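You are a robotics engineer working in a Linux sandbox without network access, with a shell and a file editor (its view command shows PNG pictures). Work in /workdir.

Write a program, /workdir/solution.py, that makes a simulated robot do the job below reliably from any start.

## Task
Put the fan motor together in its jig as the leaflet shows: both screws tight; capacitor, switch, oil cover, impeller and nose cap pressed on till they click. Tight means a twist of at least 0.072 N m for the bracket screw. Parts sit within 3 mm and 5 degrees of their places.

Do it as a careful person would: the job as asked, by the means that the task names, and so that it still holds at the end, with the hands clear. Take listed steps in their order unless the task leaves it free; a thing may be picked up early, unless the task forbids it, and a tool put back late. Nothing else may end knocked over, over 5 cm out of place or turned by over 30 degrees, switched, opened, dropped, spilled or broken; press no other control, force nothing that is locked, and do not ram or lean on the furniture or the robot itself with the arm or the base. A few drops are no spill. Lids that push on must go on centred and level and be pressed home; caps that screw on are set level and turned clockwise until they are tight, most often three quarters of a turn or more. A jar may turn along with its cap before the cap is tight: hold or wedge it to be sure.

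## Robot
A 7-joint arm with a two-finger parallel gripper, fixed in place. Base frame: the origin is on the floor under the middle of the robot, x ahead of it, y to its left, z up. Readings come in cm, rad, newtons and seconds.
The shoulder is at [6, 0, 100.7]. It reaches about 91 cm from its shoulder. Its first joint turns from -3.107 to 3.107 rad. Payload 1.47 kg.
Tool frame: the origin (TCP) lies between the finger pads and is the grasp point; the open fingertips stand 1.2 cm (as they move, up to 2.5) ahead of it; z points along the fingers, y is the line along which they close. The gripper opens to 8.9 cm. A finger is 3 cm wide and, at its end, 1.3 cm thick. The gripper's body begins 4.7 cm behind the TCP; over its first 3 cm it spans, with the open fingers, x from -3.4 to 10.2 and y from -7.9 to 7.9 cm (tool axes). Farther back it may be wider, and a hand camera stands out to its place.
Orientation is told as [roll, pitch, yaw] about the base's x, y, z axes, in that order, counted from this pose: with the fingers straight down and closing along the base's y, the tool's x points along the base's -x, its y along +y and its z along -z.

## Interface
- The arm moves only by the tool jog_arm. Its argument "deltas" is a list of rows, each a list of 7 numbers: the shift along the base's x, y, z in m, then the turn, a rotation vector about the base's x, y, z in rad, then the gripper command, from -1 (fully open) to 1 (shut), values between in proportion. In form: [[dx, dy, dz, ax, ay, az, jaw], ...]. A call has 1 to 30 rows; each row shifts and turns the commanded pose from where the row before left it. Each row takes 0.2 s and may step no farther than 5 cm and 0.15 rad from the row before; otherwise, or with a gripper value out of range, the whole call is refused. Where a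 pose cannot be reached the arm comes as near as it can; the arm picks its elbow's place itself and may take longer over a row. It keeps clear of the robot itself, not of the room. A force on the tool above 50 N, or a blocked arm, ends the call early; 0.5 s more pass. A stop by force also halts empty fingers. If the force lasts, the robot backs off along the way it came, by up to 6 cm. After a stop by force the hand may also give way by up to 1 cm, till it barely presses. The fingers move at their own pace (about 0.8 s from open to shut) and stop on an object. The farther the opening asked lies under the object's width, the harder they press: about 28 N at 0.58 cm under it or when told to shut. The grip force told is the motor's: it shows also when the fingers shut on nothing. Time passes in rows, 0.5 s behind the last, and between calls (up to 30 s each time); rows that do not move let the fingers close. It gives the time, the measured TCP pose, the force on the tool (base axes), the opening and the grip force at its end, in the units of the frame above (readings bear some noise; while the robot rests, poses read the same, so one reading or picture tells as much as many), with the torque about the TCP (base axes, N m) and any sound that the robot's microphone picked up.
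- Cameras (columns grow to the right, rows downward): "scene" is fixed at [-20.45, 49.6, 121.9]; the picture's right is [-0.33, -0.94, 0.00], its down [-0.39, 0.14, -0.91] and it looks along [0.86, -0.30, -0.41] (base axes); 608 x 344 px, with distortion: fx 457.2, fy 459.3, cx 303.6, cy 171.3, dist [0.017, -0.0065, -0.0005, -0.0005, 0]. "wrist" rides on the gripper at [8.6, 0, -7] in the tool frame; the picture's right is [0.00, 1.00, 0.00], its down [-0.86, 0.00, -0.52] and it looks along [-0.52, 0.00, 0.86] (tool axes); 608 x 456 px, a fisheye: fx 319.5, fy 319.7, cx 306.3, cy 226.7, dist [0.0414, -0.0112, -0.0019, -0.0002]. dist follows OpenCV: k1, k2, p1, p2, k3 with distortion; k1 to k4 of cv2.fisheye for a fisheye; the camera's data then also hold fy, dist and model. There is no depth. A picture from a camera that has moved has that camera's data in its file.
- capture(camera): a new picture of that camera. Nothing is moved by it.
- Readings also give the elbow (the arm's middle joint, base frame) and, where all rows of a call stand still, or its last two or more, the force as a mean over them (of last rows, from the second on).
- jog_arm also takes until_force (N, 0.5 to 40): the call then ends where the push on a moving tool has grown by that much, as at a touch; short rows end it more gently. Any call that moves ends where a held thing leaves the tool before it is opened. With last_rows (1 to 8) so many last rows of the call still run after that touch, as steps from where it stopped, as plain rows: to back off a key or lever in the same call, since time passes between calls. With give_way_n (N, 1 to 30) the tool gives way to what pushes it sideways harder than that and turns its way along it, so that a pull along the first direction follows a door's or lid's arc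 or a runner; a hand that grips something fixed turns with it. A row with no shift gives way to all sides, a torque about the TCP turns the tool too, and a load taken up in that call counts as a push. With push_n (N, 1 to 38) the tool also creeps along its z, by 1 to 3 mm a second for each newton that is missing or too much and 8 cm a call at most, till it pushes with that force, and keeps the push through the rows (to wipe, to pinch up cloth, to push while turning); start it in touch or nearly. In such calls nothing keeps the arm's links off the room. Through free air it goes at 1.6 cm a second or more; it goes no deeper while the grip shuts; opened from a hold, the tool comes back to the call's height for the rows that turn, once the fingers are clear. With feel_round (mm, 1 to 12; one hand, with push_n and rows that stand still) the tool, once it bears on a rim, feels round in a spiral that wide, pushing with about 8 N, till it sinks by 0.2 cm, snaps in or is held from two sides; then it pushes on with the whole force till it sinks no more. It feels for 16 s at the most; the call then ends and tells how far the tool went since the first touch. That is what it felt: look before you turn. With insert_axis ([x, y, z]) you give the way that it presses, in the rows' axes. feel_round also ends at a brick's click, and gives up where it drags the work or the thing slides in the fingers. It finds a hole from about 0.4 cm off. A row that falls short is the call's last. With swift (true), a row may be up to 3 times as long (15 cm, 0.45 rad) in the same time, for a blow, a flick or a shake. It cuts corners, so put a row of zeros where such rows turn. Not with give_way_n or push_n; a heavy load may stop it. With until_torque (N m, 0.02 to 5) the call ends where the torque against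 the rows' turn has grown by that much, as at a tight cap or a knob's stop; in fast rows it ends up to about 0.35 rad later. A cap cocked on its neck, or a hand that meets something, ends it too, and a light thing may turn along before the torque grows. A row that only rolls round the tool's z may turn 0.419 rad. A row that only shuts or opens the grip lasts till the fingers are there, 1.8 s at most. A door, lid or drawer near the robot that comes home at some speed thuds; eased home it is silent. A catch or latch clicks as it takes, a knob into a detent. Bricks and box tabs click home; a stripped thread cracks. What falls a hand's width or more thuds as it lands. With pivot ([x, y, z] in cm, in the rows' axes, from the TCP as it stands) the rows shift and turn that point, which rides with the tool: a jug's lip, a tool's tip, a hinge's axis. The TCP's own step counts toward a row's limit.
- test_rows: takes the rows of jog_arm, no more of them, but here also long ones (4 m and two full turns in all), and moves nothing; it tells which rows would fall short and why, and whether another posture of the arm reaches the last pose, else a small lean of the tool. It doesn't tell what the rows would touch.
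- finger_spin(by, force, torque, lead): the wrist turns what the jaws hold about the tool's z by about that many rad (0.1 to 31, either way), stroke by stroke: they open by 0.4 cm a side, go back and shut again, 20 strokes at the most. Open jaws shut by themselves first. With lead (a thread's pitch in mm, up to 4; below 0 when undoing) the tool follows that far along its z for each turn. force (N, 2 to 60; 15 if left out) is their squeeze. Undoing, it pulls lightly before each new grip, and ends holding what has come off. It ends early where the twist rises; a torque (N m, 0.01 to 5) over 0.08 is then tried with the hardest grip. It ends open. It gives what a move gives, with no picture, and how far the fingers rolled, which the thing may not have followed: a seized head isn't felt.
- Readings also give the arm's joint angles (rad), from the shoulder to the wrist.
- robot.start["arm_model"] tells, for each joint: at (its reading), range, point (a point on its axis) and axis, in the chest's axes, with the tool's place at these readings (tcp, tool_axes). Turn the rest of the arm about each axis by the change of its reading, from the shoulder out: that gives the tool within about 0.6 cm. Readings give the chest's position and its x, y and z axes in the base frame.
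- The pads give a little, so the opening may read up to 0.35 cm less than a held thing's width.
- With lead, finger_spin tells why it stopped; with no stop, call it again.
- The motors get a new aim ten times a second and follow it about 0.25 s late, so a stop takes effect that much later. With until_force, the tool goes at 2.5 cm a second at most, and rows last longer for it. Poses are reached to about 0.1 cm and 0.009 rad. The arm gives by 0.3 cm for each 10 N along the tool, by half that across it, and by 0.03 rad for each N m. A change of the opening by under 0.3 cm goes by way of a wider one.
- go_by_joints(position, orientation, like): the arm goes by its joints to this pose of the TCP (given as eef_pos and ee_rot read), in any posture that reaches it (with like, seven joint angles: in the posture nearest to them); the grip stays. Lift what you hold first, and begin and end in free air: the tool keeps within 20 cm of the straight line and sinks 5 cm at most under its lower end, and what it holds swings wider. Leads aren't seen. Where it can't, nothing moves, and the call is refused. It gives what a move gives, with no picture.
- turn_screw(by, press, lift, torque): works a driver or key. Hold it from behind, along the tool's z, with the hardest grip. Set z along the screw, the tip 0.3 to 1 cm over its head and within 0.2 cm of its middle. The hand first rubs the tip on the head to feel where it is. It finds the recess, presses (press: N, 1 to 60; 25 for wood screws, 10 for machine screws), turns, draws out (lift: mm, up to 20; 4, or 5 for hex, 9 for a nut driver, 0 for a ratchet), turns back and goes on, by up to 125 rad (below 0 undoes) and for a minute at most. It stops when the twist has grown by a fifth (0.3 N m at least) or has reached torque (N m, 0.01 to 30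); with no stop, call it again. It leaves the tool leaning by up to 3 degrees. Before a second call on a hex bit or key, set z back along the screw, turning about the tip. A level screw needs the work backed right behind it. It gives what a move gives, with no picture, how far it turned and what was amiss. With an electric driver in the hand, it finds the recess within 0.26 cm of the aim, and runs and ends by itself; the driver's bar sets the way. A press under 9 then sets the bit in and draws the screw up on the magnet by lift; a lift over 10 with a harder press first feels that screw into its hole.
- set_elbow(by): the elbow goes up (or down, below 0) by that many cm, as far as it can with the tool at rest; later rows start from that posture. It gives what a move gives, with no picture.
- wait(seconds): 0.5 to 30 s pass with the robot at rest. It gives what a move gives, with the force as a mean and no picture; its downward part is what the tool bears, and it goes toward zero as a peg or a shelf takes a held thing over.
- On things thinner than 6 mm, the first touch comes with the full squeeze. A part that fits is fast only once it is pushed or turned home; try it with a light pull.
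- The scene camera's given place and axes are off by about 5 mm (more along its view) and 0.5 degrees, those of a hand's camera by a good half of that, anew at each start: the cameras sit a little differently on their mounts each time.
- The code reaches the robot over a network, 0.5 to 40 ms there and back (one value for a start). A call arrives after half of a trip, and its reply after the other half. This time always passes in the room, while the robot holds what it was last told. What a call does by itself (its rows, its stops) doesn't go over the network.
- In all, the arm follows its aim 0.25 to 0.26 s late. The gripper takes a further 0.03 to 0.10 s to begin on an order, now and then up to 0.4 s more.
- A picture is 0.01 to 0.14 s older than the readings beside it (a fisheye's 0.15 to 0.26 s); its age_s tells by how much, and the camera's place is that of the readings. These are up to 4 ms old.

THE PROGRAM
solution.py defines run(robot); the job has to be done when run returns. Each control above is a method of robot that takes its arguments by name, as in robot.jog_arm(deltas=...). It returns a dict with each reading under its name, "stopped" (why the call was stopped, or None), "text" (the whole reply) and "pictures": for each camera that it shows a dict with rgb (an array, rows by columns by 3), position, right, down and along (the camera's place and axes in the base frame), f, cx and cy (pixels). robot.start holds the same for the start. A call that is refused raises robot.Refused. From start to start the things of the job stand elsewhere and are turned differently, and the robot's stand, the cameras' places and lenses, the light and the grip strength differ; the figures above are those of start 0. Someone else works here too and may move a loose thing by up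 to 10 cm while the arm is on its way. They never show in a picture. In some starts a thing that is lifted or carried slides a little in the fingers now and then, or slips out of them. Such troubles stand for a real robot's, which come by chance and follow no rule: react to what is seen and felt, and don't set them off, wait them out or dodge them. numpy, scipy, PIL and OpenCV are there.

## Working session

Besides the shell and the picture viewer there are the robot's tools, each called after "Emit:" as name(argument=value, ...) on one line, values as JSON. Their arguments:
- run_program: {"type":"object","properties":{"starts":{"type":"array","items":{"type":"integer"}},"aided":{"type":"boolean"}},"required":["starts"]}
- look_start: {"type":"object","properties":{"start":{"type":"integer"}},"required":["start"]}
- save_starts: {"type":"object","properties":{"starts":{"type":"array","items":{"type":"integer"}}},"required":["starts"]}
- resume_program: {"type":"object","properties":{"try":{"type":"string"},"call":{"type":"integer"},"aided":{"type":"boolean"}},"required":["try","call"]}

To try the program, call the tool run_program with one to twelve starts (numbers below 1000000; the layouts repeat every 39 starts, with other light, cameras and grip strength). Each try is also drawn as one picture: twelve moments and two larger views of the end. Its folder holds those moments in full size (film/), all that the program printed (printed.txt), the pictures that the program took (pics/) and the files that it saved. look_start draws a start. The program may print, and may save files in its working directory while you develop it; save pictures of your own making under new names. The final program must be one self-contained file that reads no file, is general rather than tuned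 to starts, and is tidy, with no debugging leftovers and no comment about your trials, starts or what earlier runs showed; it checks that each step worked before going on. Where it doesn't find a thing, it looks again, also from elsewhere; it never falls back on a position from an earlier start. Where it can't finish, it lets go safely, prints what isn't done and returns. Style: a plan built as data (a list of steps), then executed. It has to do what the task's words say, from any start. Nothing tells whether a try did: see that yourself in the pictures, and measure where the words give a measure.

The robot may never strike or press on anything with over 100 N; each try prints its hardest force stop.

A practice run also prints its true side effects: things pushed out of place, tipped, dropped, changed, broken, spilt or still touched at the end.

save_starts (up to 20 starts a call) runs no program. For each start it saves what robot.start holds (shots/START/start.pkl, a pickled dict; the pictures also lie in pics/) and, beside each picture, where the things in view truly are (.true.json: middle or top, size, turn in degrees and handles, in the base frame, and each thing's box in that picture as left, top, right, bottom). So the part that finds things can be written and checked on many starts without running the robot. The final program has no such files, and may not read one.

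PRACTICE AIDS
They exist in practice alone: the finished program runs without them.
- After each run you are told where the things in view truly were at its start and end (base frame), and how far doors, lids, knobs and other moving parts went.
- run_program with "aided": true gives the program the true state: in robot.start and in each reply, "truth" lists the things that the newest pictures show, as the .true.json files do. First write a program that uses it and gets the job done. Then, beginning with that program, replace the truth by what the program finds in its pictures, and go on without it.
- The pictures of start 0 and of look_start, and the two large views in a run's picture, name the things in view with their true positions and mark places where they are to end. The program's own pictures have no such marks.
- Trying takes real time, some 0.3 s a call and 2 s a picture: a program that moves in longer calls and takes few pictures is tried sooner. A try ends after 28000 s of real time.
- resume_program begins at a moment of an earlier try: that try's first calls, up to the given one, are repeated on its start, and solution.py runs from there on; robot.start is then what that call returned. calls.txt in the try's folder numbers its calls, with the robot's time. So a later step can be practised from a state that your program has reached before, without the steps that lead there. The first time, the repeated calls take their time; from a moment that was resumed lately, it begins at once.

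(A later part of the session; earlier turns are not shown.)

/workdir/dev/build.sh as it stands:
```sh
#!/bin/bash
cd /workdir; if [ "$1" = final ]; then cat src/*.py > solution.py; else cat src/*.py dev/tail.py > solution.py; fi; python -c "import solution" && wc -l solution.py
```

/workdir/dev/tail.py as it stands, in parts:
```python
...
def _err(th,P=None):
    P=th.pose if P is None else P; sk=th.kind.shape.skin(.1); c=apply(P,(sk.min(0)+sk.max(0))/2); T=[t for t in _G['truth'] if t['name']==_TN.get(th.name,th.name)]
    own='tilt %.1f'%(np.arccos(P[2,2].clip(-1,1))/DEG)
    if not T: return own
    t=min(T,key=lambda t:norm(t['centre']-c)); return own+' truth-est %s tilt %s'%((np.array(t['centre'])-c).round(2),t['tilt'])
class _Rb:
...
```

```bash
cd /workdir && N=30 python dev/odd.py 049 | cut -c1-200 | grep -v "CAL\|align" | head -120
```

```text
== 049_start51
[304] ## Trouble in fitting the plain bush: the held thing left the tool; the commanded pose is now the measured one.
[313] examine plain bush v65 False .01 [ 2.08 -.3 3.21] tilt .2 te [ 2.19 -6.8 -2.41] tilt 0
[718] ## Trouble in fitting the first screw: there is no screw between the fingertips.
[730] examine first screw v120 False .08 [-4. .09 7.71] tilt .0 te [-.07 .03 -.5 ] tilt 0
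[751] examine first screw v127 False .10 [-4. .09 7.71] tilt .0 te [-.07 .03 -.5 ] tilt 0
[760] examine first screw v130 False .05 [-4. .09 7.71] tilt .0 te [-.07 .03 -.5 ] tilt 0
[772] examine first screw v134 False .10 [-4. .09 7.71] tilt .0 te [-.07 .03 -.5 ] tilt 0
[781] examine first screw v137 False .08 [-4. .09 7.71] tilt .0 te [-.07 .03 -.5 ] tilt 0
[826] examine first screw v151 False .07 [-4. .09 7.71] tilt .0 te [-.07 .03 -.5 ] tilt 0
[835] examine first screw v154 False .06 [-4. .09 7.71] tilt .0 te [-.07 .03 -.5 ] tilt 0
[849] examine first screw v158 False .14 [-4. .09 7.71] tilt .0 te [-.07 .03 -.5 ] tilt 0
[863] examine first screw v162 False .12 [-4. .09 7.71] tilt .0 te [-.07 .03 -.5 ] tilt 0
[912] examine first screw v177 False .13 [-4. .09 7.71] tilt .0 te [-.07 .03 -.5 ] tilt 0
[926] examine first screw v181 False .12 [-4. .09 7.71] tilt .0 te [-.07 .03 -.5 ] tilt 0
[940] examine first screw v185 False .13 [-4. .09 7.71] tilt .0 te [-.07 .03 -.5 ] tilt 0
[952] examine first screw v189 False .12 [-4. .09 7.71] tilt .0 te [-.07 .03 -.5 ] tilt 0
[952] ## Trouble in fitting the first screw: the first screw is not to be found.
[965] examine first screw v192 False .07 [-4. .09 7.71] tilt .0 te [-.07 .03 -.5 ] tilt 0
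[983] examine first screw v198 False .04 [-4. .09 7.71] tilt .0 te [-.07 .03 -.5 ] tilt 0
[995] examine first screw v202 False .10 [-4. .09 7.71] tilt .0 te [-.07 .03 -.5 ] tilt 0
[1004] examine first screw v205 False .05 [-4. .09 7.71] tilt .0 te [-.07 .03 -.5 ] tilt 0
[1013] examine first screw v208 False .05 [-4. .09 7.71] tilt .0 te [-.07 .03 -.5 ] tilt 0
[1066] examine first screw v223 False .13 [-4. .09 7.71] tilt .0 te [-.07 .03 -.5 ] tilt 0
[1081] examine first screw v227 False .12 [-4. .09 7.71] tilt .0 te [-.07 .03 -.5 ] tilt 0
[1099] examine first screw v231 False .13 [-4. .09 7.71] tilt .0 te [-.07 .03 -.5 ] tilt 0
[1113] examine first screw v235 True .16 [18.73 25.48 .78] tilt 180.0 te [-34.1 -1.86 6. ] tilt 0
[1113] ## Trouble in fitting the first screw: there is no way to take the first screw.
[1128] examine first screw v239 False .12 [18.73 25.48 .78] tilt 180.0 te [-34.1 -1.86 6. ] tilt 0
[1149] examine first screw v246 False .12 [18.73 25.48 .78] tilt 180.0 te [-34.1 -1.86 6. ] tilt 0
[1163] examine first screw v250 False .12 [18.73 25.48 .78] tilt 180.0 te [-34.1 -1.86 6. ] tilt 0
[1176] examine first screw v254 False .13 [18.73 25.48 .78] tilt 180.0 te [-34.1 -1.86 6. ] tilt 0
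[1220] examine first screw v268 False .04 [18.73 25.48 .78] tilt 180.0 te [-34.1 -1.86 6. ] tilt 0
[1236] examine first screw v272 False .10 [18.73 25.48 .78] tilt 180.0 te [-34.1 -1.86 6. ] tilt 0
[1249] examine first screw v276 False .10 [18.73 25.48 .78] tilt 180.0 te [-34.1 -1.86 6. ] tilt 0
[1260] examine first screw v279 False .09 [18.73 25.48 .78] tilt 180.0 te [-34.1 -1.86 6. ] tilt 0
[1305] examine first screw v293 False .09 [18.73 25.48 .78] tilt 180.0 te [-34.1 -1.86 6. ] tilt 0
[1318] examine first screw v297 False .13 [18.73 25.48 .78] tilt 180.0 te [-34.1 -1.86 6. ] tilt 0
[1332] examine first screw v301 False .10 [18.73 25.48 .78] tilt 180.0 te [-34.1 -1.86 6. ] tilt 0
[1346] examine first screw v305 False .10 [18.73 25.48 .78] tilt 180.0 te [-34.1 -1.86 6. ] tilt 0
[1346] ## Trouble in fitting the first screw: the first screw is not to be found.
[1361] examine first screw v309 False .11 [18.73 25.48 .78] tilt 180.0 te [-34.1 -1.86 6. ] tilt 0
[1382] examine first screw v316 False .11 [18.73 25.48 .78] tilt 180.0 te [-34.1 -1.86 6. ] tilt 0
[1394] examine first screw v320 False .11 [18.73 25.48 .78] tilt 180.0 te [-34.1 -1.86 6. ] tilt 0
[1406] examine first screw v324 False .15 [18.73 25.48 .78] tilt 180.0 te [-34.1 -1.86 6. ] tilt 0
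[1450] examine first screw v338 False .04 [18.73 25.48 .78] tilt 180.0 te [-34.1 -1.86 6. ] tilt 0
[1459] examine first screw v341 False .08 [18.73 25.48 .78] tilt 180.0 te [-34.1 -1.86 6. ] tilt 0
[1471] examine first screw v345 False .11 [18.73 25.48 .78] tilt 180.0 te [-34.1 -1.86 6. ] tilt 0
[1483] examine first screw v349 False .11 [18.73 25.48 .78] tilt 180.0 te [-34.1 -1.86 6. ] tilt 0
[1531] examine first screw v364 False .15 [18.73 25.48 .78] tilt 180.0 te [-34.1 -1.86 6. ] tilt 0
[1543] examine first screw v368 False .11 [18.73 25.48 .78] tilt 180.0 te [-34.1 -1.86 6. ] tilt 0
[1555] examine first screw v372 False .12 [18.73 25.48 .78] tilt 180.0 te [-34.1 -1.86 6. ] tilt 0
[1570] examine first screw v376 True .17 [ 3.87 25.56 .37] tilt 83.0 te [-23.77 -12.25 6.65] tilt 0
[1570] ## Trouble in fitting the first screw: there is no way to take the first screw.
[1586] examine first screw v380 False .12 [ 3.87 25.56 .37] tilt 83.0 te [-23.77 -12.25 6.65] tilt 0
[1610] examine first screw v387 False .13 [ 3.87 25.56 .37] tilt 83.0 te [-23.77 -12.25 6.65] tilt 0
[1623] examine first screw v391 False .13 [ 3.87 25.56 .37] tilt 83.0 te [-23.77 -12.25 6.65] tilt 0
[1636] examine first screw v395 False .12 [ 3.87 25.56 .37] tilt 83.0 te [-23.77 -12.25 6.65] tilt 0
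[1651] examine first screw v399 False .11 [ 3.87 25.56 .37] tilt 83.0 te [-23.77 -12.25 6.65] tilt 0
[1695] examine first screw v413 False .03 [ 3.87 25.56 .37] tilt 83.0 te [-23.77 -12.25 6.65] tilt 0
[1708] examine first screw v417 False .11 [ 3.87 25.56 .37] tilt 83.0 te [-23.77 -12.25 6.65] tilt 0
[1720] examine first screw v421 False .12 [ 3.87 25.56 .37] tilt 83.0 te [-23.77 -12.25 6.65] tilt 0
[1729] examine first screw v424 False .08 [ 3.87 25.56 .37] tilt 83.0 te [-23.77 -12.25 6.65] tilt 0
[1775] examine first screw v439 False .09 [ 3.87 25.56 .37] tilt 83.0 te [-23.77 -12.25 6.65] tilt 0
[1788] examine first screw v443 False .10 [ 3.87 25.56 .37] tilt 83.0 te [-23.77 -12.25 6.65] tilt 0
[1797] examine first screw v446 False .09 [ 3.87 25.56 .37] tilt 83.0 te [-23.77 -12.25 6.65] tilt 0
[1809] examine first screw v450 False .12 [ 3.87 25.56 .37] tilt 83.0 te [-23.77 -12.25 6.65] tilt 0
[1809] ## Trouble in fitting the first screw: the first screw is not to be found.
[1824] examine first screw v454 False .10 [ 3.87 25.56 .37] tilt 83.0 te [-23.77 -12.25 6.65] tilt 0
[1850] examine first screw v461 False .14 [ 3.87 25.56 .37] tilt 83.0 te [-23.77 -12.25 6.65] tilt 0
[1859] ## Traceback (most recent call last):
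File "solution.py", line 1472, in travel
arm.swing(down, angles)
~~~~~~~~~^^^^^^^^^^^^^^
File "solution.py", line 566, in swing
self.call("go_by_joints", position=goal[:3, 3].tolist(), orientation=angles.tolist(), like=joints.tolist())
~~~~~~~~~^^^^^^^^^^^^^^^^^^^^^^^^^^^^^^^^^^^^^^^^^^^^^^^^^^^^^^^^^^^^^^^^^^^^^^^^^^^^^^^^^^^^^^^^^^^^^^^^^^
File "solution.py", line 2323, in _call2
return _call(s,control,**k)
File "solution.py", line 522, in call
self.reply = getattr(self.robot, control)(**arguments)
~~~~~~~~~~~~~~~~~~~~~~~~~~~~^^^^^^^^^^^^^
File "solution.py", line 2231, in f
if _G['calls']>2200 or _tm.time()-_G['t0']>3300: raise RuntimeError('dev cap')
^^^^^^^^^^^^^^^^^^^^^^^^^^^^^
RuntimeError: dev cap

== 049_start52
[478] hold v98 w .91 True steady .38 slid .46 swung .50 moved [ 0 -.01 .46] [ 0 0 0.] tilt .5 te [.04 .02 .48] tilt 0
[483] hold v99 w .91 False steady .34 slid .34 swung .60 moved [-.23 -.03 .12] [ 0 -11.2 .1] tilt 11.2 te [.01 .32 .57] tilt 1
[483] ## Trouble in fitting the first screw: the first screw does not sit in the fingers as it should.
[484] SETASIDE first screw
[489] hold v100 w .91 True steady .58 slid .52 swung .50 moved [ 0 0 0.] [0 0 0.] tilt 11.3 te [.13 .33 .64] tilt 1
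[653] run_down True L-.00 *27(z-.04 w.87 F27)[10] H.38 L.01 *24(z-.02 w.86 F27)[9] H.35
[675] examine second screw v116 True .25 [16.62 13.12 1.21] tilt .0 te [-.04 -.04 .01] tilt 0
[821] run_down True L-.02 *17(z-.03 w.92 F28)[-76,9] H.63 L.01 -(z-.02 w.90 F28)[155,9] L-.00 L.01 *17(z.00 w.86 F27)[-164,9] H.37 L-.00 *18(z-.04 w.86 F27)[-165,9] H.34
== 049_start56
[703] run_down True L-.02 L-.01 L-.02 *19(z-.05 w.90 F27)[108,120] H.37 L-.01 *18(z-.03 w.90 F27)[107,120] H.35
[1005] run_down True L-.01 -(z-.02 w.95 F27)[107,22] L-.00 -(z-.07 w.87 F27)[108,-95] L-.00 L-.03 *21(z-.02 w.89 F28)[108,19] H.40 L.01 L-.00 L-.02 -(z.00 w.86 F27)[108,1
== 049_start58
[703] run_down True L-.02 -(z-.02 w.89 F28)[88,-149] L-.00 -(z-.05 w.90 F28)[85,-149] L-.02 L-.01 *42(z-.04 w.88 F28)[84,-149] H.38 L-.00 *43(z-.03 w.89 F27)[83,-149] H.3
[710] inspect v110 first screw True score .15 [0 0 -.5] tilt .0 te [.03 .05 0 ] tilt 0 foot [.07 .05]
[921] run_down True L-.01 -(z-.04 w.91 F27)[84,174] L-.02 -(z-.02 w.86 F28)[84,77] L-.00 L-.00 -(z.04 w.88 F28)[85,147] L-.01 -(z.01 w.87 F27)[85,146] L-.01 -(z-.03 w.88 
== 049_start60
[224] ## Trouble in fitting the plain bush: stopped in row 8: the held thing left the tool; the commanded pose is now the measured one.
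[283] ## Trouble in fitting the stator: the held thing left the tool; the commanded pose is now the measured one.
[292] examine stator v62 False .03 [-.26 .4 8.11] tilt .3 te [ 7.21 13.57 -6.01] tilt 173
[313] examine stator v69 True .26 [-4.75 15.05 2.07] tilt 6.8 te [.02 .05 .03] tilt 173
[324] gripped v71 look .70 fit .70 n 296 tilt 6.8 te [.04 .02 .04] tilt 173
[327] hold v72 w 5.57 True steady .89 slid .89 swung .41 moved [0 0 0.] [ 0 0 0.] tilt 6.7 te [0 -.01 .01] tilt 173
[644] run_down True L-.01 *15(z-.02 w.88 F25)[-13,-179] H.37 L.01 *14(z-.05 w.85 F26)[-14,-179] H.33
[651] inspect v110 first screw True score .13 [ 0 0 -.5] tilt .0 te [-.03 .01 0 ] tilt 0 foot [0 .02]
[787] run_down True L-.02 -(z-.03 w.94 F26)[-12,145] L-.00 -(z-.06 w.92 F26)[-12,33] L.01 *12(z-.05 w.90 F26)[-12,162] H.36 L-.01 *12(z-.03 w.88 F25)[-12,160] H.38
== 049_start61
[553] run_down True L-.01 *2(z-.04 w.85 F27)[33,-129] H.38 L-.01 *5(z-.04 w.87 F27)[32,-129] H.36
[705] run_down True L-.00 *85(z-.05 w.91 F28)[35,148] H.61 L-.00 -(z-.03 w.87 F28)[36,27] L-.00 *6(z-.02 w.88 F27)[36,154] H.36 L-.02 *7(z.01 w.89 F27)[36,165] H.38
[857] hold v135 w 2.12 False steady .21 slid .30 swung .59 moved [-.02 .01 -.23] [0 0 0.] tilt .2 te [ .07 0 -.02] tilt 0
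[857] ## Trouble in fitting the nose cap: the nose cap does not sit in the fingers as it should.
[858] SETASIDE nose cap
== 049_start62
```

View /workdir/tmp/a.png

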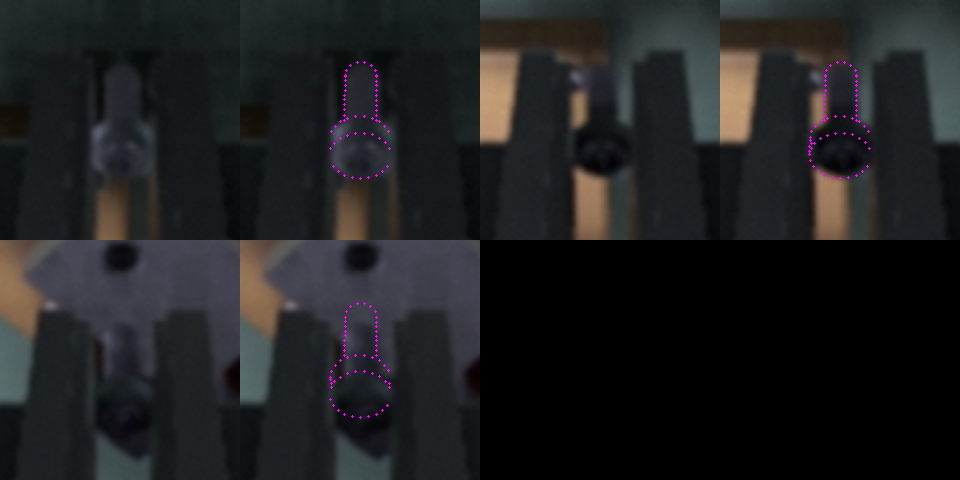

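```bash
cd /workdir && for r in 049_start62 049_start60 047_start59 049_start51; do echo == $r; sed -n '/examine plain bush/,/Done: fitting the plain/p' runs/$r/log.txt | grep -v "##\|POSTURE\|heard\|push\|inspect\|lower\|]\ [0-9]*s$" | sed 's/truth-est/te/; s/the commanded.*//; s/\b0\./\./g; s/  */ /g' | cut -c1-150 | head -17; done
```

```text
== 049_start62
 [260] examine plain bush v54 True .55 [26.52 12.41 .8 ] tilt .0 te [-.01 -.02 . ] tilt 0
 [260] pick plain bush cost 1.6 w 1.74 tilts [-7, -8] gaps .6 .0 .6 to [.01 .12 1.6 ] q7 [-2.1 1.5]
 [271] gripped v56 look .78 fit .67 n 95 tilt .0 te [-.06 .02 -.02] tilt 1
 [274] hold v57 w 1.78 True steady .71 slid .72 swung .74 moved [ . . -.] [-. -. .] tilt .0 te [-.01 .01 -.05] tilt 1
 [276] STOP go_by_joints the held thing left the tool; 
 [285] examine plain bush v59 True .42 [.73 2.06 3.21] tilt .0 te [-.06 -.02 -.01] tilt 0
 [285] pick plain bush cost 1.3 w 1.74 tilts [0, 0] gaps .6 .0 .6 to [.01 .12 1.6 ] q7 [-.7 -1.5]
 [295] gripped v61 look .75 fit .64 n 100 tilt .0 te [-.06 -.05 .01] tilt 0
 [298] hold v62 w 1.80 True steady .71 slid .72 swung .71 moved [. . .] [ . . -.] tilt .0 te [ .02 -.03 .02] tilt 0
 [301] STOP jog_arm stopped in row 2: the held thing left the tool; 
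 [316] examine plain bush v66 True .27 [ .89 -2.69 3.37] tilt 62.1 te [ .09 .05 -.27] tilt 113
 [316] pick plain bush cost 4.5 w 1.60 tilts [28, 0] gaps .2 .0 .6 to [-13. 3.4 .87] q7 [ 2.7 -1.2]
 [326] gripped v68 look .46 fit .53 n 41 tilt 62.1 te [ .07 .12 -.33] tilt 111
 [327] STOP jog_arm stopped in row 5: the held thing left the tool; 
 [341] examine plain bush v71 True .33 [ .5 -2.66 3.17] tilt 48.3 te [.04 .05 .03] tilt 131
 [341] pick plain bush cost 2.9 w 1.74 tilts [4, 52] gaps .2 .0 .6 to [-13. 2.6 . ] q7 [.4 2.4]
 [352] gripped v73 look .67 fit .62 n 91 tilt 48.3 te [.11 .04 .02] tilt 129
== 049_start60
 [214] examine plain bush v45 True .71 [19.7 -4.99 .8 ] tilt .0 te [.02 .01 . ] tilt 0
 [214] pick plain bush cost 1.1 w 1.74 tilts [0, 0] gaps .6 .0 .6 to [.05 .06 1.6 ] q7 [.6 1.6]
 [223] gripped v47 look .83 fit .72 n 124 tilt .0 te [-.01 -.05 -.01] tilt 0
 [224] STOP jog_arm stopped in row 8: the held thing left the tool; 
 [234] examine plain bush v49 True .68 [19.9 -5.13 .8 ] tilt .0 te [-.03 -.06 . ] tilt 0
 [234] pick plain bush cost 1.5 w 1.74 tilts [-7, -8] gaps .6 .0 .6 to [.05 .06 1.6 ] q7 [.3 1.4]
 [244] gripped v51 look .83 fit .72 n 119 tilt .0 te [-.03 .01 -.01] tilt 1
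 [247] hold v52 w 1.80 True steady .85 slid .86 swung .86 moved [. . .] [-. . .] tilt .0 te [.02 . .03] tilt 1
 [252] hold v53 w 1.80 True steady .74 slid .76 swung .71 moved [ . -. .] [. . .] tilt .2 te [-. -.01 -.06] tilt 0
== 047_start59
 [245] examine plain bush v51 True .75 [-10.82 -7.84 .8 ] tilt .0 te [.02 .03 . ] tilt 0
 [245] pick plain bush cost 1.0 w 1.74 tilts [0, 0] gaps .6 .0 .6 to [. .11 1.6 ] q7 [.1 .7]
 [254] gripped v53 look .80 fit .71 n 116 tilt .1 te [ .03 .02 -.04] tilt 1
 [257] hold v54 w 1.80 True steady .82 slid .83 swung .84 moved [. . .] [ . -. -.] tilt .1 te [ .03 -.03 . ] tilt 1
 [259] STOP jog_arm stopped in row 2: the held thing left the tool; 
 [274] examine plain bush v58 True .32 [-2.09 -2.85 3.06] tilt 112.4 te [ .11 .09 -.06] tilt 121
 [274] pick plain bush cost 1.5 w 1.74 tilts [15, -8] gaps .35 .0 .6 to [11.31 -2. .87] q7 [-.8 -1.2]
 [284] gripped v60 look .66 fit .63 n 99 tilt 112.4 te [ .02 .08 -.06] tilt 121
 [287] hold v61 w 1.80 True steady .78 slid .78 swung .79 moved [. . .] [-. -. .] tilt 112.4 te [ .07 .15 -.02] tilt 121
 [292] hold v62 w 1.80 True steady .74 slid .75 swung .75 moved [. . .] [-. -. .] tilt 90.1 te [-.06 .14 -.12] tilt 99
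 [303] examine plain bush v64 True .38 [11.92 -1.86 .87] tilt 90.0 te [.01 .01 .03] tilt 90
 [303] pick plain bush cost 4.6 w 1.74 tilts [60, -30] gaps .2 .0 .6 to [-13. 2.6 . ] q7 [ . -.6]
 [314] gripped v66 look .51 fit .44 n 84 tilt 90.0 te [ .07 -.02 .04] tilt 90
 [317] hold v67 w 1.62 True steady .81 slid .81 swung .81 moved [. . .] [ . -. -.] tilt 90.0 te [.1 .04 .06] tilt 90
 [319] STOP go_by_joints the held thing left the tool; 
 [328] examine plain bush v69 True .55 [-4.56 -5.12 2. ] tilt .0 te [ .07 -.05 . ] tilt 0
 [328] pick plain bush cost 1.5 w 1.74 tilts [-7, -8] gaps .6 .0 .6 to [. .11 1.6 ] q7 [.6 1.3]
== 049_start51
 [290] examine plain bush v60 True .72 [18.57 -8.12 .8 ] tilt .0 te [ .06 -.01 -. ] tilt 0
 [290] pick plain bush cost 1.1 w 1.74 tilts [0, 0] gaps .6 .0 .6 to [.04 .09 1.6 ] q7 [-.6 1.2]
 [299] gripped v62 look .83 fit .70 n 114 tilt .0 te [.06 .01 .01] tilt 0
 [302] hold v63 w 1.75 True steady .75 slid .75 swung .76 moved [. . .] [. . .] tilt .0 te [-.01 .07 .03] tilt 0
 [304] STOP go_by_joints the held thing left the tool; 
 [313] examine plain bush v65 False .01 [ 2.08 -.3 3.21] tilt .2 te [ 2.19 -6.8 -2.41] tilt 0
 [328] examine plain bush v70 True .76 [ 8.38 -3.56 .8 ] tilt .0 te [ .05 -.03 -. ] tilt 0
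 [328] pick plain bush cost 2.1 w 1.74 tilts [-30, -30] gaps .6 .0 .6 to [.04 .09 1.6 ] q7 [.4 .6]
 [339] gripped v72 look .68 fit .66 n 120 tilt .0 te [-.02 -.05 . ] tilt 0
 [342] hold v73 w 1.82 True steady .85 slid .43 swung .83 moved [-. -. .] [-. -. .] tilt .0 te [ .03 -.04 . ] tilt 0
 [347] hold v74 w 1.78 True steady .48 slid .35 swung .44 moved [ . -. .] [ . -. .] tilt .2 te [ .05 -.08 .03] tilt 1grep: warning: stray \ before white space
grep: warning: stray \ before white space
grep: warning: stray \ before white space
grep: warning: stray \ before white space
```

```bash
cd /workdir && dev/build.sh && free -m | head -2; pgrep -fa mc.py
```

```text
2338 solution.py
               total        used        free      shared  buff/cache   available
Mem:            3987         401        3373          13         447        3586
```

Emit:
run_program(starts=[64,65,66,67,68,69,70,71], aided=true)

```text
start 64: the program ran to its end; ended at 2458 s after 1534 calls; force stops 0; side effects: none; picture: runs/050_start64/film.png
truly, at the start (base frame, cm): motor foot bracket middle [30.3, 47.2, 76.8], turned 135.0 degrees; plain bush middle [45.1, 45.6, 74.8], turned -57.0 degrees; wound stator middle [39.4, 53.8, 75.8], turned -30.0 degrees; rotor middle [76.2, 23.0, 79.3], turned 173.0 degrees; shaft spacer middle [67.1, 17.5, 74.5], turned 102.0 degrees; motor top bracket middle [49.5, 60.5, 74.6], turned 111.0 degrees; flanged bush middle [62.1, 15.0, 74.8], turned 174.0 degrees; run capacitor middle [34.5, 37.1, 74.7], turned 121.0 degrees; bracket screw middle [70.9, 44.3, 75.0], turned 32.0 degrees; bracket screw middle [54.6, 24.6, 75.0], turned -67.0 degrees; speed switch middle [40.6, 30.0, 74.7], turned -62.0 degrees; oil cover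 middle [57.1, 20.5, 74.6], turned 162.0 degrees; fan impeller middle [58.2, 48.5, 75.1], turned -42.0 degrees; nose cap middle [55.8, 28.7, 75.0], turned 117.0 degrees; blue link bar middle [15.9, 59.0, 74.8], turned -45.0 degrees; yellow link bar middle [22.3, 62.6, 74.8], turned -45.0 degrees
truly, at the end (base frame, cm): motor foot bracket middle [49.0, 34.7, 78.0], turned -45.0 degrees; plain bush middle [48.9, 34.6, 76.4], turned -147.0 degrees; wound stator middle [49.1, 36.6, 80.0], turned -77.0 degrees; rotor middle [76.2, 23.0, 79.3], turned 173.0 degrees; shaft spacer middle [67.1, 17.5, 74.5], turned 102.0 degrees; motor top bracket middle [49.5, 60.5, 74.6], turned 111.0 degrees; flanged bush middle [62.1, 15.0, 74.8], turned 174.0 degrees; run capacitor middle [45.8, 31.5, 77.4], turned 135.0 degrees; bracket screw middle [70.9, 44.3, 75.0], turned 32.0 degrees; bracket screw middle [54.6, 24.6, 75.0], turned -67.0 degrees; speed switch middle [52.2, 37.9, 77.3], turned 135.0 degrees; oil cover middle [57.1, 20.5, 74.6], turned 162.0 degrees; fan impeller middle [58.2, 48.5, 75.1], turned -42.0 degrees; nose cap middle [55.8, 28.7, 75.0], turned 117.0 degrees; green cross screwdriver middle [72.1, 35.2, 75.5], turned -42.0 degrees; protection card middle [32.8, 66.3, 76.3], turned -45.0 degrees
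Trouble in fitting the stator: the held thing left the tool; the commanded pose is now the measured one.
Trouble in fitting the stator: the stator is not to be found.
Trouble in fitting the stator: the stator is not to be found.
Trouble in fitting the stator: the stator is not to be found.
Trouble in fitting the stator: the stator is not to be found.
Trouble in fitting the stator: the stator is not to be found.
Trouble in fitting the stator: the stator is not to be found.
Trouble in fitting the stator: the stator is not to be found.
Stopped: the stator is not to be found. Not done: fitting the stator, fitting the rotor, fitting the spacer, fitting the top bracket, fitting the first screw, fitting the second screw, fitting the flanged bush, fitting the oil cover, fitting the impeller, fitting the nose cap, aligning the impeller.

start 65: the program ran to its end; ended at 658 s after 278 calls; force stops 0; side effects: none; picture: runs/050_start65/film.png
truly, at the start (base frame, cm): motor foot bracket middle [33.8, 46.9, 76.8], turned 169.0 degrees; plain bush middle [40.0, 30.1, 74.8], turned -106.0 degrees; wound stator middle [48.4, 50.2, 75.8], turned -37.0 degrees; rotor middle [65.4, 11.9, 79.3], turned -113.0 degrees; shaft spacer middle [57.2, 19.1, 74.5], turned 167.0 degrees; motor top bracket middle [50.1, 60.3, 74.6], turned 147.0 degrees; flanged bush middle [60.9, 14.8, 74.8], turned 83.0 degrees; run capacitor middle [75.8, 17.0, 74.7], turned 43.0 degrees; bracket screw middle [49.4, 40.2, 75.0], turned 109.0 degrees; speed switch middle [73.7, 13.7, 74.7], turned -32.0 degrees; oil cover middle [81.1, 20.0, 74.6], turned 134.0 degrees; fan impeller middle [62.9, 43.7, 75.1], turned -45.0 degrees; nose cap middle [62.7, 20.1, 75.0], turned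 173.0 degrees
truly, at the end (base frame, cm): motor foot bracket middle [52.4, 31.1, 78.0], turned -45.0 degrees; plain bush middle [40.0, 30.1, 74.8], turned -106.0 degrees; wound stator middle [48.4, 50.2, 75.8], turned -37.0 degrees; rotor middle [39.3, 42.2, 79.3], turned -99.0 degrees; shaft spacer middle [57.2, 19.1, 74.5], turned 167.0 degrees; motor top bracket middle [50.1, 60.3, 74.6], turned 147.0 degrees; flanged bush middle [60.9, 14.8, 74.8], turned 83.0 degrees; run capacitor middle [75.8, 17.0, 74.7], turned 43.0 degrees; bracket screw middle [33.6, 39.5, 74.3], turned 134.0 degrees; bracket screw middle [38.7, 36.0, 74.3], turned 137.0 degrees; speed switch middle [73.7, 13.7, 74.7], turned -32.0 degrees; oil cover middle [81.1, 20.0, 74.6], turned 134.0 degrees; fan impeller middle [62.9, 43.7, 75.1], turned -45.0 degrees; nose cap middle [62.7, 20.1, 75.0], turned 173.0 degrees; green cross screwdriver middle [79.0, 33.1, 75.5], turned -45.0 degrees; protection card middle [36.3, 62.7, 76.3], turned -45.0 degrees
Trouble in fitting the switch: there is no way to take the capacitor.
Trouble in fitting the switch: there is no way to take the switch.
Trouble in fitting the switch: there is no way to take the switch.
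Trouble in fitting the switch: there is no way to take the switch.
Trouble in fitting the switch: there is no way to take the switch.
Trouble in fitting the switch: there is no way to take the switch.
Trouble in fitting the switch: there is no way to take the switch.
Trouble in fitting the switch: there is no way to take the switch.
Stopped: there is no way to take the switch. Not done: fitting the switch, fitting the capacitor, fitting the plain bush, fitting the stator, fitting the rotor, fitting the spacer, fitting the top bracket, fitting the first screw, fitting the second screw, fitting the flanged bush, fitting the oil cover, fitting the impeller, fitting the nose cap, aligning the impeller.

start 66: the program ran to its end; ended at 1558 s after 944 calls; force stops 0; side effects: none; picture: runs/050_start66/film.png
truly, at the start (base frame, cm): motor foot bracket middle [41.4, -32.9, 76.8], turned -25.0 degrees; plain bush middle [28.1, -34.6, 74.8], turned -141.0 degrees; wound stator middle [49.0, -42.7, 75.8], turned -130.0 degrees; rotor middle [13.4, -52.3, 79.3], turned -100.0 degrees; shaft spacer middle [10.4, -55.7, 74.5], turned 7.0 degrees; motor top bracket middle [56.7, -46.2, 74.6], turned -124.0 degrees; flanged bush middle [3.1, -61.8, 74.8], turned 74.0 degrees; run capacitor middle [31.8, -64.8, 74.7], turned -145.0 degrees; bracket screw middle [7.8, -59.0, 75.0], turned -16.0 degrees; bracket screw middle [10.3, -64.3, 75.0], turned 16.0 degrees; speed switch middle [16.5, -56.0, 74.7], turned 61.0 degrees; oil cover middle [13.6, -60.2, 74.6], turned -133.0 degrees; fan impeller middle [40.5, -59.2, 75.1], turned -135.0 degrees; nose cap middle [16.4, -74.8, 75.0], turned 93.0 degrees; blue link bar middle [52.0, -15.9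, 74.8], turned -135.0 degrees; yellow link bar middle [55.5, -22.3, 74.8], turned -135.0 degrees
truly, at the end (base frame, cm): motor foot bracket middle [27.6, -48.9, 78.0], turned -136.0 degrees; wound stator middle [27.5, -48.8, 78.3], turned -136.0 degrees; motor top bracket middle [27.6, -48.8, 80.9], turned -135.0 degrees; run capacitor middle [24.4, -45.6, 77.4], turned -136.0 degrees; bracket screw middle [30.4, -46.0, 81.0], turned -18.0 degrees; speed switch middle [30.7, -52.1, 77.3], turned 44.0 degrees; fan impeller middle [27.0, -49.4, 84.1], turned -136.0 degrees; nose cap middle [27.5, -48.8, 86.3], turned -12.0 degrees; green cross screwdriver middle [28.9, -75.3, 75.5], turned -138.0 degrees; protection card middle [59.2, -32.8, 76.3], turned -135.0 degrees; leaflet middle [52.2, -73.4, 87.3], turned -135.0 degrees; yellow link bar middle [55.5, -22.3, 74.8], turned -135.0 degrees; blade fuse middle [63.1, -36.6, 76.1], turned -135.0 degrees; blue link bar middle [52.0, -15.9, 74.8], turned -135.0 degrees
Trouble in fitting the switch: the switch has moved.

start 67: the program ran to its end; ended at 413 s after 263 calls; force stops 0; side effects: none; picture: runs/050_start67/film.png
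truly, at the start (base frame, cm): motor foot bracket middle [51.7, 17.6, 76.8], turned 174.0 degrees; plain bush middle [53.9, -26.9, 74.8], turned 25.0 degrees; wound stator middle [64.0, 12.9, 75.8], turned -104.0 degrees; rotor middle [48.8, -25.6, 79.3], turned 149.0 degrees; shaft spacer middle [49.4, -30.2, 74.5], turned 147.0 degrees; motor top bracket middle [71.7, 10.7, 74.6], turned -83.0 degrees; flanged bush middle [50.4, -16.8, 74.8], turned 107.0 degrees; run capacitor middle [68.0, -14.4, 74.7], turned 104.0 degrees; bracket screw middle [52.7, -30.9, 75.0], turned -7.0 degrees; speed switch middle [52.1, 7.6, 74.7], turned 91.0 degrees; oil cover middle [62.1, -32.2, 74.6], turned -80.0 degrees; fan impeller middle [70.2, -4.5, 75.1], turned -87.0 degrees; nose cap middle [46.2, -7.5, 75.0], turned -58.0 degrees
truly, at the end (base frame, cm): motor foot bracket middle [54.2, -4.9, 78.0], turned -90.0 degrees; plain bush middle [53.9, -26.9, 74.8], turned 25.0 degrees; wound stator middle [64.0, 12.9, 75.8], turned -104.0 degrees; rotor middle [48.8, -25.6, 79.3], turned 149.0 degrees; shaft spacer middle [49.4, -30.2, 74.5], turned 147.0 degrees; motor top bracket middle [71.7, 10.7, 74.6], turned -83.0 degrees; flanged bush middle [50.4, -16.8, 74.8], turned 107.0 degrees; run capacitor middle [49.6, -4.9, 77.4], turned 90.0 degrees; bracket screw middle [60.9, -26.1, 75.0], turned -19.0 degrees; bracket screw middle [52.7, -30.9, 75.0], turned -7.0 degrees; speed switch middle [58.7, -4.9, 77.3], turned 90.0 degrees; oil cover middle [62.1, -32.2, 74.6], turned -80.0 degrees; fan impeller middle [70.2, -4.5, 75.1], turned -87.0 degrees; nose cap middle [46.2, -7.5, 75.0], turned -58.0 degrees; green cross screwdriver middle [74.4, -22.5, 75.5],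 turned -92.0 degrees; blue link bar middle [48.0, 35.5, 74.8], turned -90.0 degrees
Trouble in fitting the capacitor: there is no free way to a pose.
Trouble in fitting the capacitor: there is no free way to a pose.
Trouble in fitting the capacitor: there is no free way to a pose.
Trouble in fitting the capacitor: there is no free way to a pose.
Trouble in fitting the capacitor: there is no free way to a pose.
Trouble in fitting the capacitor: there is no free way to a pose.
Trouble in fitting the capacitor: there is no free way to a pose.
Trouble in fitting the capacitor: there is no free way to a pose.
Stopped: there is no free way to a pose. Not done: fitting the capacitor, fitting the plain bush, fitting the stator, fitting the rotor, fitting the spacer, fitting the top bracket, fitting the first screw, fitting the second screw, fitting the flanged bush, fitting the oil cover, fitting the impeller, fitting the nose cap, aligning the impeller.

start 68: the program ran to its end; ended at 1518 s after 917 calls; force stops 0; side effects: none; picture: runs/050_start68/film.png
truly, at the start (base frame, cm): motor foot bracket middle [29.2, 35.3, 76.8], turned 95.0 degrees; plain bush middle [41.6, 11.8, 74.8], turned -73.0 degrees; wound stator middle [42.0, 41.3, 75.8], turned 127.0 degrees; rotor middle [33.8, 23.9, 79.3], turned 70.0 degrees; shaft spacer middle [57.1, 10.8, 74.5], turned 49.0 degrees; motor top bracket middle [44.7, 52.2, 74.6], turned -31.0 degrees; flanged bush middle [62.7, 5.4, 74.8], turned -15.0 degrees; run capacitor middle [64.9, 10.3, 75.0], turned 45.0 degrees; speed switch middle [75.0, 11.8, 74.7], turned -115.0 degrees; oil cover middle [51.8, 8.8, 74.6], turned -153.0 degrees; fan impeller middle [56.2, 36.2, 75.1], turned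 -45.0 degrees; nose cap middle [51.8, 16.6, 75.0], turned 40.0 degrees; blue link bar middle [12.4, 48.4, 74.8], turned -45.0 degrees; yellow link bar middle [18.7, 52.0, 74.8], turned -45.0 degrees; lithium cell middle [23.5, 61.0, 77.6], turned -45.0 degrees; protection card middle [29.2, 55.7, 76.3], turned -45.0 degrees
truly, at the end (base frame, cm): motor foot bracket middle [45.4, 24.0, 78.0], turned -45.0 degrees; wound stator middle [45.3, 23.9, 78.3], turned -45.0 degrees; motor top bracket middle [45.3, 23.8, 80.9], turned -45.0 degrees; run capacitor middle [42.1, 20.7, 77.4], turned 135.0 degrees; bracket screw middle [42.5, 26.7, 81.0], turned 11.0 degrees; speed switch middle [48.6, 27.1, 77.3], turned 135.0 degrees; oil cover middle [45.3, 23.8, 82.2], turned -77.0 degrees; fan impeller middle [45.8, 23.3, 84.1], turned -44.0 degrees; nose cap middle [45.3, 23.8, 86.3], turned 131.0 degrees; green cross screwdriver middle [71.7, 25.3, 75.5], turned -40.0 degrees; protection card middle [29.2, 55.7, 76.3], turned -45.0 degrees; yellow link bar middle [18.7, 52.0, 74.8], turned -45.0 degrees; leaflet middle [70.9, 48.6, 87.3], turned -46.0 degrees; blade fuse middle [33.1, 59.5, 76.1], turned -45.0 degrees; blue link bar middle [12.4, 48.4, 74.8], turned -45.0 degrees

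start 69: the program ran to its end; ended at 1757 s after 1072 calls; force stops 0; side effects: none; picture: runs/050_start69/film.png
truly, at the start (base frame, cm): motor foot bracket middle [34.3, 39.6, 76.8], turned -45.0 degrees; plain bush middle [44.4, 20.9, 74.8], turned -27.0 degrees; wound stator middle [40.9, 51.5, 75.8], turned -57.0 degrees; rotor middle [53.1, 13.5, 79.3], turned 164.0 degrees; motor top bracket middle [46.6, 59.7, 74.6], turned -44.0 degrees; flanged bush middle [50.8, 22.1, 74.8], turned 110.0 degrees; run capacitor middle [67.1, 16.7, 74.7], turned 58.0 degrees; bracket screw middle [57.6, 8.0, 75.0], turned 93.0 degrees; bracket screw middle [41.6, 26.6, 76.2], turned -39.0 degrees; speed switch middle [50.5, 16.5, 74.7], turned -110.0 degrees; oil cover middle [58.7, 33.8, 74.6], turned 16.0 degrees; fan impeller middle [53.1, 45.4, 75.1], turned -44.0 degrees; nose cap middle [60.1, 14.7, 75.0], turned 106.0 degrees; blue link bar middle [12.4, 55.5, 74.8], turned -45.0 degrees; yellow link bar middle [18.8, 59.0, 74.8], turned -45.0 degrees; protection card middle [29.2, 62.7, 76.3], turned -45.0 degrees
truly, at the end (base frame, cm): motor foot bracket middle [45.4, 31.1, 78.0], turned -45.0 degrees; wound stator middle [45.3, 31.0, 78.3], turned 134.0 degrees; motor top bracket middle [45.4, 31.0, 80.9], turned -45.0 degrees; run capacitor middle [42.1, 27.8, 77.4], turned 135.0 degrees; bracket screw middle [42.5, 33.9, 81.0], turned 7.0 degrees; speed switch middle [48.6, 34.2, 77.3], turned 135.0 degrees; oil cover middle [45.4, 31.0, 82.2], turned 106.0 degrees; fan impeller middle [45.9, 30.4, 84.1], turned -45.0 degrees; nose cap middle [45.4, 31.0, 86.3], turned 136.0 degrees; green cross screwdriver middle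 [70.9, 31.5, 75.5], turned -43.0 degrees; protection card middle [29.2, 62.7, 76.3], turned -45.0 degrees; leaflet middle [73.0, 52.5, 87.3], turned -44.0 degrees; yellow link bar middle [18.8, 59.0, 74.8], turned -45.0 degrees; blade fuse middle [33.1, 66.6, 76.1], turned -45.0 degrees; blue link bar middle [12.4, 55.5, 74.8], turned -45.0 degrees
Trouble in fitting the capacitor: there is no free way to a pose.
Trouble in fitting the plain bush: the plain bush has moved.

start 70: the program ran to its end; ended at 2215 s after 1434 calls; force stops 0; side effects: none; picture: runs/050_start70/film.png
truly, at the start (base frame, cm): motor foot bracket middle [30.5, 50.8, 76.8], turned -2.0 degrees; plain bush middle [34.2, 39.7, 74.8], turned 42.0 degrees; wound stator middle [44.2, 54.3, 75.8], turned -49.0 degrees; rotor middle [61.0, 11.1, 79.3], turned 32.0 degrees; shaft spacer middle [50.7, 22.8, 74.5], turned 22.0 degrees; motor top bracket middle [49.7, 58.6, 74.6], turned -50.0 degrees; flanged bush middle [62.9, 17.4, 74.8], turned -167.0 degrees; run capacitor middle [42.8, 43.3, 74.7], turned 138.0 degrees; bracket screw middle [49.0, 31.9, 76.2], turned -37.0 degrees; bracket screw middle [45.8, 33.1, 76.2], turned 73.0 degrees; speed switch middle [58.7, 32.2, 74.7], turned 20.0 degrees; oil cover middle [76.3, 23.9, 74.6], turned 74.0 degrees; fan impeller middle [60.0, 47.4, 75.1], turned -42.0 degrees; nose cap middle [55.2, 25.4, 75.0], turned 114.0 degrees; green cross screwdriver middle [75.3, 36.6, 75.5], turned -31.0 degrees
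truly, at the end (base frame, cm): motor foot bracket middle [49.0, 34.7, 78.0], turned -45.0 degrees; wound stator middle [48.9, 34.6, 78.3], turned 135.0 degrees; shaft spacer middle [48.9, 34.6, 80.1], turned 92.0 degrees; motor top bracket middle [48.9, 34.6, 80.9], turned -45.0 degrees; run capacitor middle [45.8, 31.4, 77.4], turned 135.0 degrees; bracket screw middle [46.1, 37.5, 81.0], turned 145.0 degrees; fan impeller middle [49.4, 34.0, 84.1], turned -47.0 degrees; nose cap middle [48.9, 34.6, 86.3], turned -143.0 degrees; green cross screwdriver middle [75.3, 36.6, 75.5], turned -31.0 degrees; protection card middle [32.8, 66.3, 76.3], turned -45.0 degrees; yellow link bar middle [22.3, 62.6, 74.8], turned -45.0 degrees; leaflet middle [73.9, 59.8, 87.3], turned -45.0 degrees; blade fuse middle [36.6, 70.1, 76.1], turned -45.0 degrees; blue link bar middle [15.9, 59.0, 74.8], turned -45.0 degrees
Trouble in fitting the switch: the switch has moved.
Trouble in fitting the top bracket: the top bracket does not go in.
Trouble in fitting the second screw: stopped in row 24: the held thing left the tool; the commanded pose is now the measured one.
Trouble in fitting the flanged bush: stopped in row 9: the held thing left the tool; the commanded pose is now the measured one.

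start 71: the program ran to its end; ended at 1608 s after 955 calls; force stops 0; side effects: none; picture: runs/050_start71/film.png
truly, at the start (base frame, cm): motor foot bracket middle [39.8, 40.1, 76.8], turned -173.0 degrees; plain bush middle [47.0, 25.2, 74.8], turned 80.0 degrees; wound stator middle [49.6, 48.7, 75.8], turned -39.0 degrees; rotor middle [66.5, 28.0, 79.3], turned 72.0 degrees; shaft spacer middle [73.3, 7.0, 74.5], turned -115.0 degrees; motor top bracket middle [55.3, 55.4, 74.6], turned 144.0 degrees; flanged bush middle [70.3, 31.4, 74.8], turned 59.0 degrees; run capacitor middle [47.7, 34.2, 74.7], turned -166.0 degrees; bracket screw middle [54.1, 34.6, 76.2], turned 67.0 degrees; bracket screw middle [70.9, 11.5, 75.0], turned -100.0 degrees; speed switch middle [77.7, 11.7, 74.7], turned -14.0 degrees; oil cover middle [64.8, 16.3, 74.6], turned -4.0 degrees; fan impeller middle [64.2, 41.0, 75.1], turned -48.0 degrees; nose cap middle [59.9, 13.6, 75.0], turned -19.0 degrees; blue link bar middle [23.0, 52.0, 74.8], turned -45.0 degrees; yellow link bar middle [29.4, 55.5, 74.8], turned -45.0 degrees
truly, at the end (base frame, cm): motor foot bracket middle [56.0, 27.7, 78.0], turned -46.0 degrees; wound stator middle [55.9, 27.6, 78.3], turned -46.0 degrees; motor top bracket middle [55.8, 27.6, 80.9], turned 135.0 degrees; run capacitor middle [52.6, 24.5, 77.4], turned 134.0 degrees; bracket screw middle [53.1, 30.5, 81.0], turned -142.0 degrees; fan impeller middle [56.4, 27.0, 84.1], turned -44.0 degrees; nose cap middle [55.8, 27.6, 86.3], turned 0.0 degrees; green cross screwdriver middle [80.3, 28.6, 75.5], turned -45.0 degrees; protection card middle [39.8, 59.2, 76.3], turned -45.0 degrees; leaflet middle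 [76.9, 55.2, 87.3], turned -43.0 degrees; yellow link bar middle [29.4, 55.5, 74.8], turned -45.0 degrees; blade fuse middle [43.7, 63.1, 76.1], turned -45.0 degrees; blue link bar middle [23.0, 52.0, 74.8], turned -45.0 degrees
Trouble in fitting the capacitor: the capacitor has moved.
```

```bash
cd /workdir; cat > dev/ll.sh <<'E'
#!/bin/bash
# ll.sh run from-pattern nlines
sed -n "/$2/,\$p" /workdir/runs/$1*/log.txt | grep -v "POSTURE\|heard" | grep -vE '\] [0-9]+s ' | sed 's/truth-est/te/; s/the commanded.*//; s/\b0\./\./g; s/  */ /g' | cut -c1-${W:-170} | head -${3:-12}
E
chmod +x dev/ll.sh; echo 67; dev/ll.sh 050_start67 "pick capacitor" 14; echo 69;  dev/ll.sh 050_start69 "pick capacitor" 18; echo 65; dev/ll.sh 050_start65 "Done: fitting the foot" 22; echo 64; dev/ll.sh 050_start64 "pick stator" 9
```

```text
67
 [176] pick capacitor cost .5 w 3.36 tilts [0, 0] gaps .6 .0 .6 to [-11.37 -1.34 .71] q7 [-.5 -.9]
 [187] gripped v42 look .72 fit .43 n 51 tilt 90.0 te [ .05 -. .02] tilt 90
 [190] hold v43 w 3.42 True steady .61 slid .61 swung .62 moved [. . .] [-. -. .] tilt 90.0 te [.06 .04 .06] tilt 90
 [194] hold v44 w 3.42 True steady .63 slid .63 swung .64 moved [ . -. .] [ . -. .] tilt 89.9 te [.05 .04 .07] tilt 90
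 [205] examine capacitor v46 True .44 [-12.99 -.38 .71] tilt 90.0 te [ .02 .04 -.01] tilt 90
 [205] pick capacitor cost 2.0 w 3.36 tilts [-38, 52] gaps .6 .0 .6 to [-.03 -4.41 1.8 ] q7 [-.5 -.1]
 [216] gripped v48 look .73 fit .76 n 61 tilt 90.0 te [-. -.04 -.01] tilt 90
 [219] hold v49 w 3.38 True steady .76 slid .57 swung .69 moved [-. -. .] [ . . -.] tilt 90.0 te [-. -.02 -.03] tilt 90
 [220] REFUSED go_by_joints it found no way there; nothing moved [-.06 -.15 -. 2.22 -. 1.07 -.07] [48. -2.98 96.02] {'position': array([47.28, -4.93, 87.26]), 'orientatio
 [225] hold v50 w 3.38 True steady .63 slid .66 swung .72 moved [-. -. .] [ . . -.] tilt .1 te [ .01 .02 -.34] tilt 1
 [229] push 9 1.08 -> sank .25
 [230] push 20 1.03 -> sank .33
 [230] lower 3 touches [-.05 .05 .88] F[0 0 0] | [-.05 .03 .63] F[0 0 1] | [-.05 .08 .33] F[-1 1 1] -> .33
 [233] ## Trouble in fitting the capacitor: there is no free way to a pose.
69
 [201] pick capacitor cost 1.4 w 3.36 tilts [-8, -8] gaps .6 .0 .6 to [-11.37 -1.34 .71] q7 [-2.2 2.1]
 [202] ## Trouble in fitting the capacitor: there is no free way to a pose.
 [211] examine capacitor v48 True .46 [25.97 5.36 .71] tilt 90.0 te [-.03 .02 -.01] tilt 90
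 [211] pick capacitor cost 1.4 w 3.36 tilts [-15, -15] gaps .6 .0 .6 to [-11.37 .54 .71] q7 [-2.1 .9]
 [220] gripped v50 look .63 fit .63 n 185 tilt 90.0 te [-.05 -.01 -.02] tilt 90
 [223] hold v51 w 3.41 True steady .82 slid .82 swung .43 moved [. . .] [. . .] tilt 90.0 te [-.01 .01 -.02] tilt 90
 [228] hold v52 w 3.41 True steady .66 slid .65 swung .41 moved [-. -. -.] [. . .] tilt 90.1 te [.04 .03 .03] tilt 90
 [239] examine capacitor v54 True .51 [-13.01 -.39 .71] tilt 90.0 te [-.06 .03 -.01] tilt 90
 [239] pick capacitor cost 2.0 w 3.36 tilts [-38, 52] gaps .6 .0 .6 to [-.06 -4.44 1.8 ] q7 [-.9 -.1]
 [248] gripped v56 look .71 fit .68 n 104 tilt 90.0 te [ .03 -.03 -.02] tilt 90
 [251] hold v57 w 3.41 True steady .87 slid .46 swung .60 moved [ . -. .] [ . -. .] tilt 90.1 te [-. . -.06] tilt 90
 [252] REFUSED go_by_joints it found no way there; nothing moved [ 1.15 .28 .02 2.2 -.97 .83 -.97] [34.52 40.37 82.97] {'position': array([40.33, 26.32, 90.33]), 'orienta
 [253] REFUSED go_by_joints it found no way there; nothing moved [ .81 .11 . 2.57 -.72 .08 -.4 ] [35.03 35.64 81.6 ] {'position': array([40.33, 26.32, 90.33]), 'orientati
 [258] hold v58 w 3.41 True steady .70 slid .69 swung .63 moved [-. -. .] [ . -. -.] tilt .1 te [-.05 .04 .03] tilt 0
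 [264] push 9 .74 -> sank .25
 [265] push 20 .71 -> sank .34
 [265] lower 3 touches [.12 .01 .54] F[-1 -1 0] | [ .07 -. .31] F[ 0 -1 0] | [ .07 .01 -.02] F[-1 -1 2] -> -.02
 [276] push 22 .36 -> sank .00
65
 [86] ## Done: fitting the foot bracket.
 [92] examine switch v26 True .44 [27.39 2.92 .75] tilt 90.0 te [-. .01 -.05] tilt 90
 [98] examine capacitor v28 True .44 [26.98 6.63 .44] tilt 88.2 te [-.1 .07 .27] tilt 90
 [98] ## Trouble in fitting the switch: there is no way to take the capacitor.
 [107] examine switch v30 True .38 [27.41 2.92 .75] tilt 90.0 te [-.01 .02 -.05] tilt 90
 [113] examine rotor v32 True .40 [22.79 -4.35 3.83] tilt .0 te [ .03 -.01 . ] tilt 0
 [113] pick rotor cost .6 w .98 tilts [0, 0] gaps .6 .0 .6 to [-17. -1.4 . ] q7 [-.3 .1]
 [124] gripped v34 look .76 fit .58 n 46 tilt .0 te [ .02 .01 -.11] tilt 0
 [127] hold v35 w 1.02 True steady .61 slid .61 swung .61 moved [. . .] [ . -. .] tilt .0 te [-.07 -.02 -.06] tilt 0
 [132] hold v36 w 1.02 True steady .57 slid .57 swung .56 moved [ . -. .] [ . -. .] tilt .2 te [-.05 -.03 -.06] tilt 0
 [143] examine switch v38 True .44 [27.4 2.92 .75] tilt 90.0 te [-.01 .02 -.05] tilt 90
 [152] examine second screw v41 True .32 [27.46 -2.87 1.21] tilt .0 te [-.02 -.06 .01] tilt 0
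 [152] pick second screw cost 3.3 w .88 tilts [-30, 53] gaps .6 .0 .6 to [-13.6 -5.36 .23] q7 [-1.2 -.1]
 [161] gripped v43 look .60 fit .55 n 64 tilt .1 te [ .02 -.06 -.03] tilt 2
 [164] hold v44 w .88 True steady .68 slid .65 swung .56 moved [. . .] [-. . -.] tilt .1 te [-.02 -.05 .03] tilt 2
 [164] REFUSED go_by_joints it found no way there; nothing moved [ .41 .83 -.09 1.39 -.54 1.04 -1.18] [69.12 11.88 79.67] {'position': array([38.17, 34.13, 92.9 ]), 'orie
 [165] REFUSED go_by_joints it found no way there; nothing moved [ .4 .47 -.08 1.96 -.95 .15 -.3 ] [66.3 23.56 85.64] {'position': array([38.17, 34.13, 92.9 ]), 'orientat
 [170] hold v45 w .88 True steady .43 slid .45 swung .29 moved [ . -. .] [-. -. .] tilt 82.8 te [ .01 .05 -.07] tilt 83
 [181] examine switch v47 True .46 [27.39 2.91 .75] tilt 90.0 te [ . .01 -.05] tilt 90
 [190] examine first screw v50 True .34 [-8.48 4.39 1.21] tilt .0 te [-.04 -. . ] tilt 0
 [190] pick first screw cost 3.3 w .88 tilts [-30, 53] gaps .6 .0 .6 to [-19.6 -6.36 .23] q7 [-.8 -.1]
 [199] gripped v52 look .64 fit .49 n 34 tilt .0 te [ .04 -.01 .01] tilt 2
64
 [244] pick stator cost 1.3 w 5.58 tilts [0, 0] gaps .6 .0 .6 to [.04 .09 2.55] q7 [1.5 1.5]
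 [254] gripped v55 look .66 fit .61 n 290 tilt .0 te [.06 .01 .01] tilt 0
 [257] hold v56 w 5.59 True steady .84 slid .84 swung .35 moved [-. . .] [ . . -.] tilt .1 te [-.02 .03 .02] tilt 0
 [259] STOP go_by_joints the held thing left the tool; 
 [259] ## Trouble in fitting the stator: the held thing left the tool; 
 [268] examine stator v58 False .08 [-.27 .48 8.13] tilt .8 te [ .16 1.43 -2.14] tilt 59
 [283] examine stator v63 False .04 [-.27 .48 8.13] tilt .8 te [ .16 1.43 -2.14] tilt 59
 [289] examine stator v65 False .04 [-.27 .48 8.13] tilt .8 te [ .16 1.43 -2.14] tilt 59
 [295] examine stator v67 False .04 [-.27 .48 8.13] tilt .8 te [ .16 1.43 -2.14] tilt 59
```

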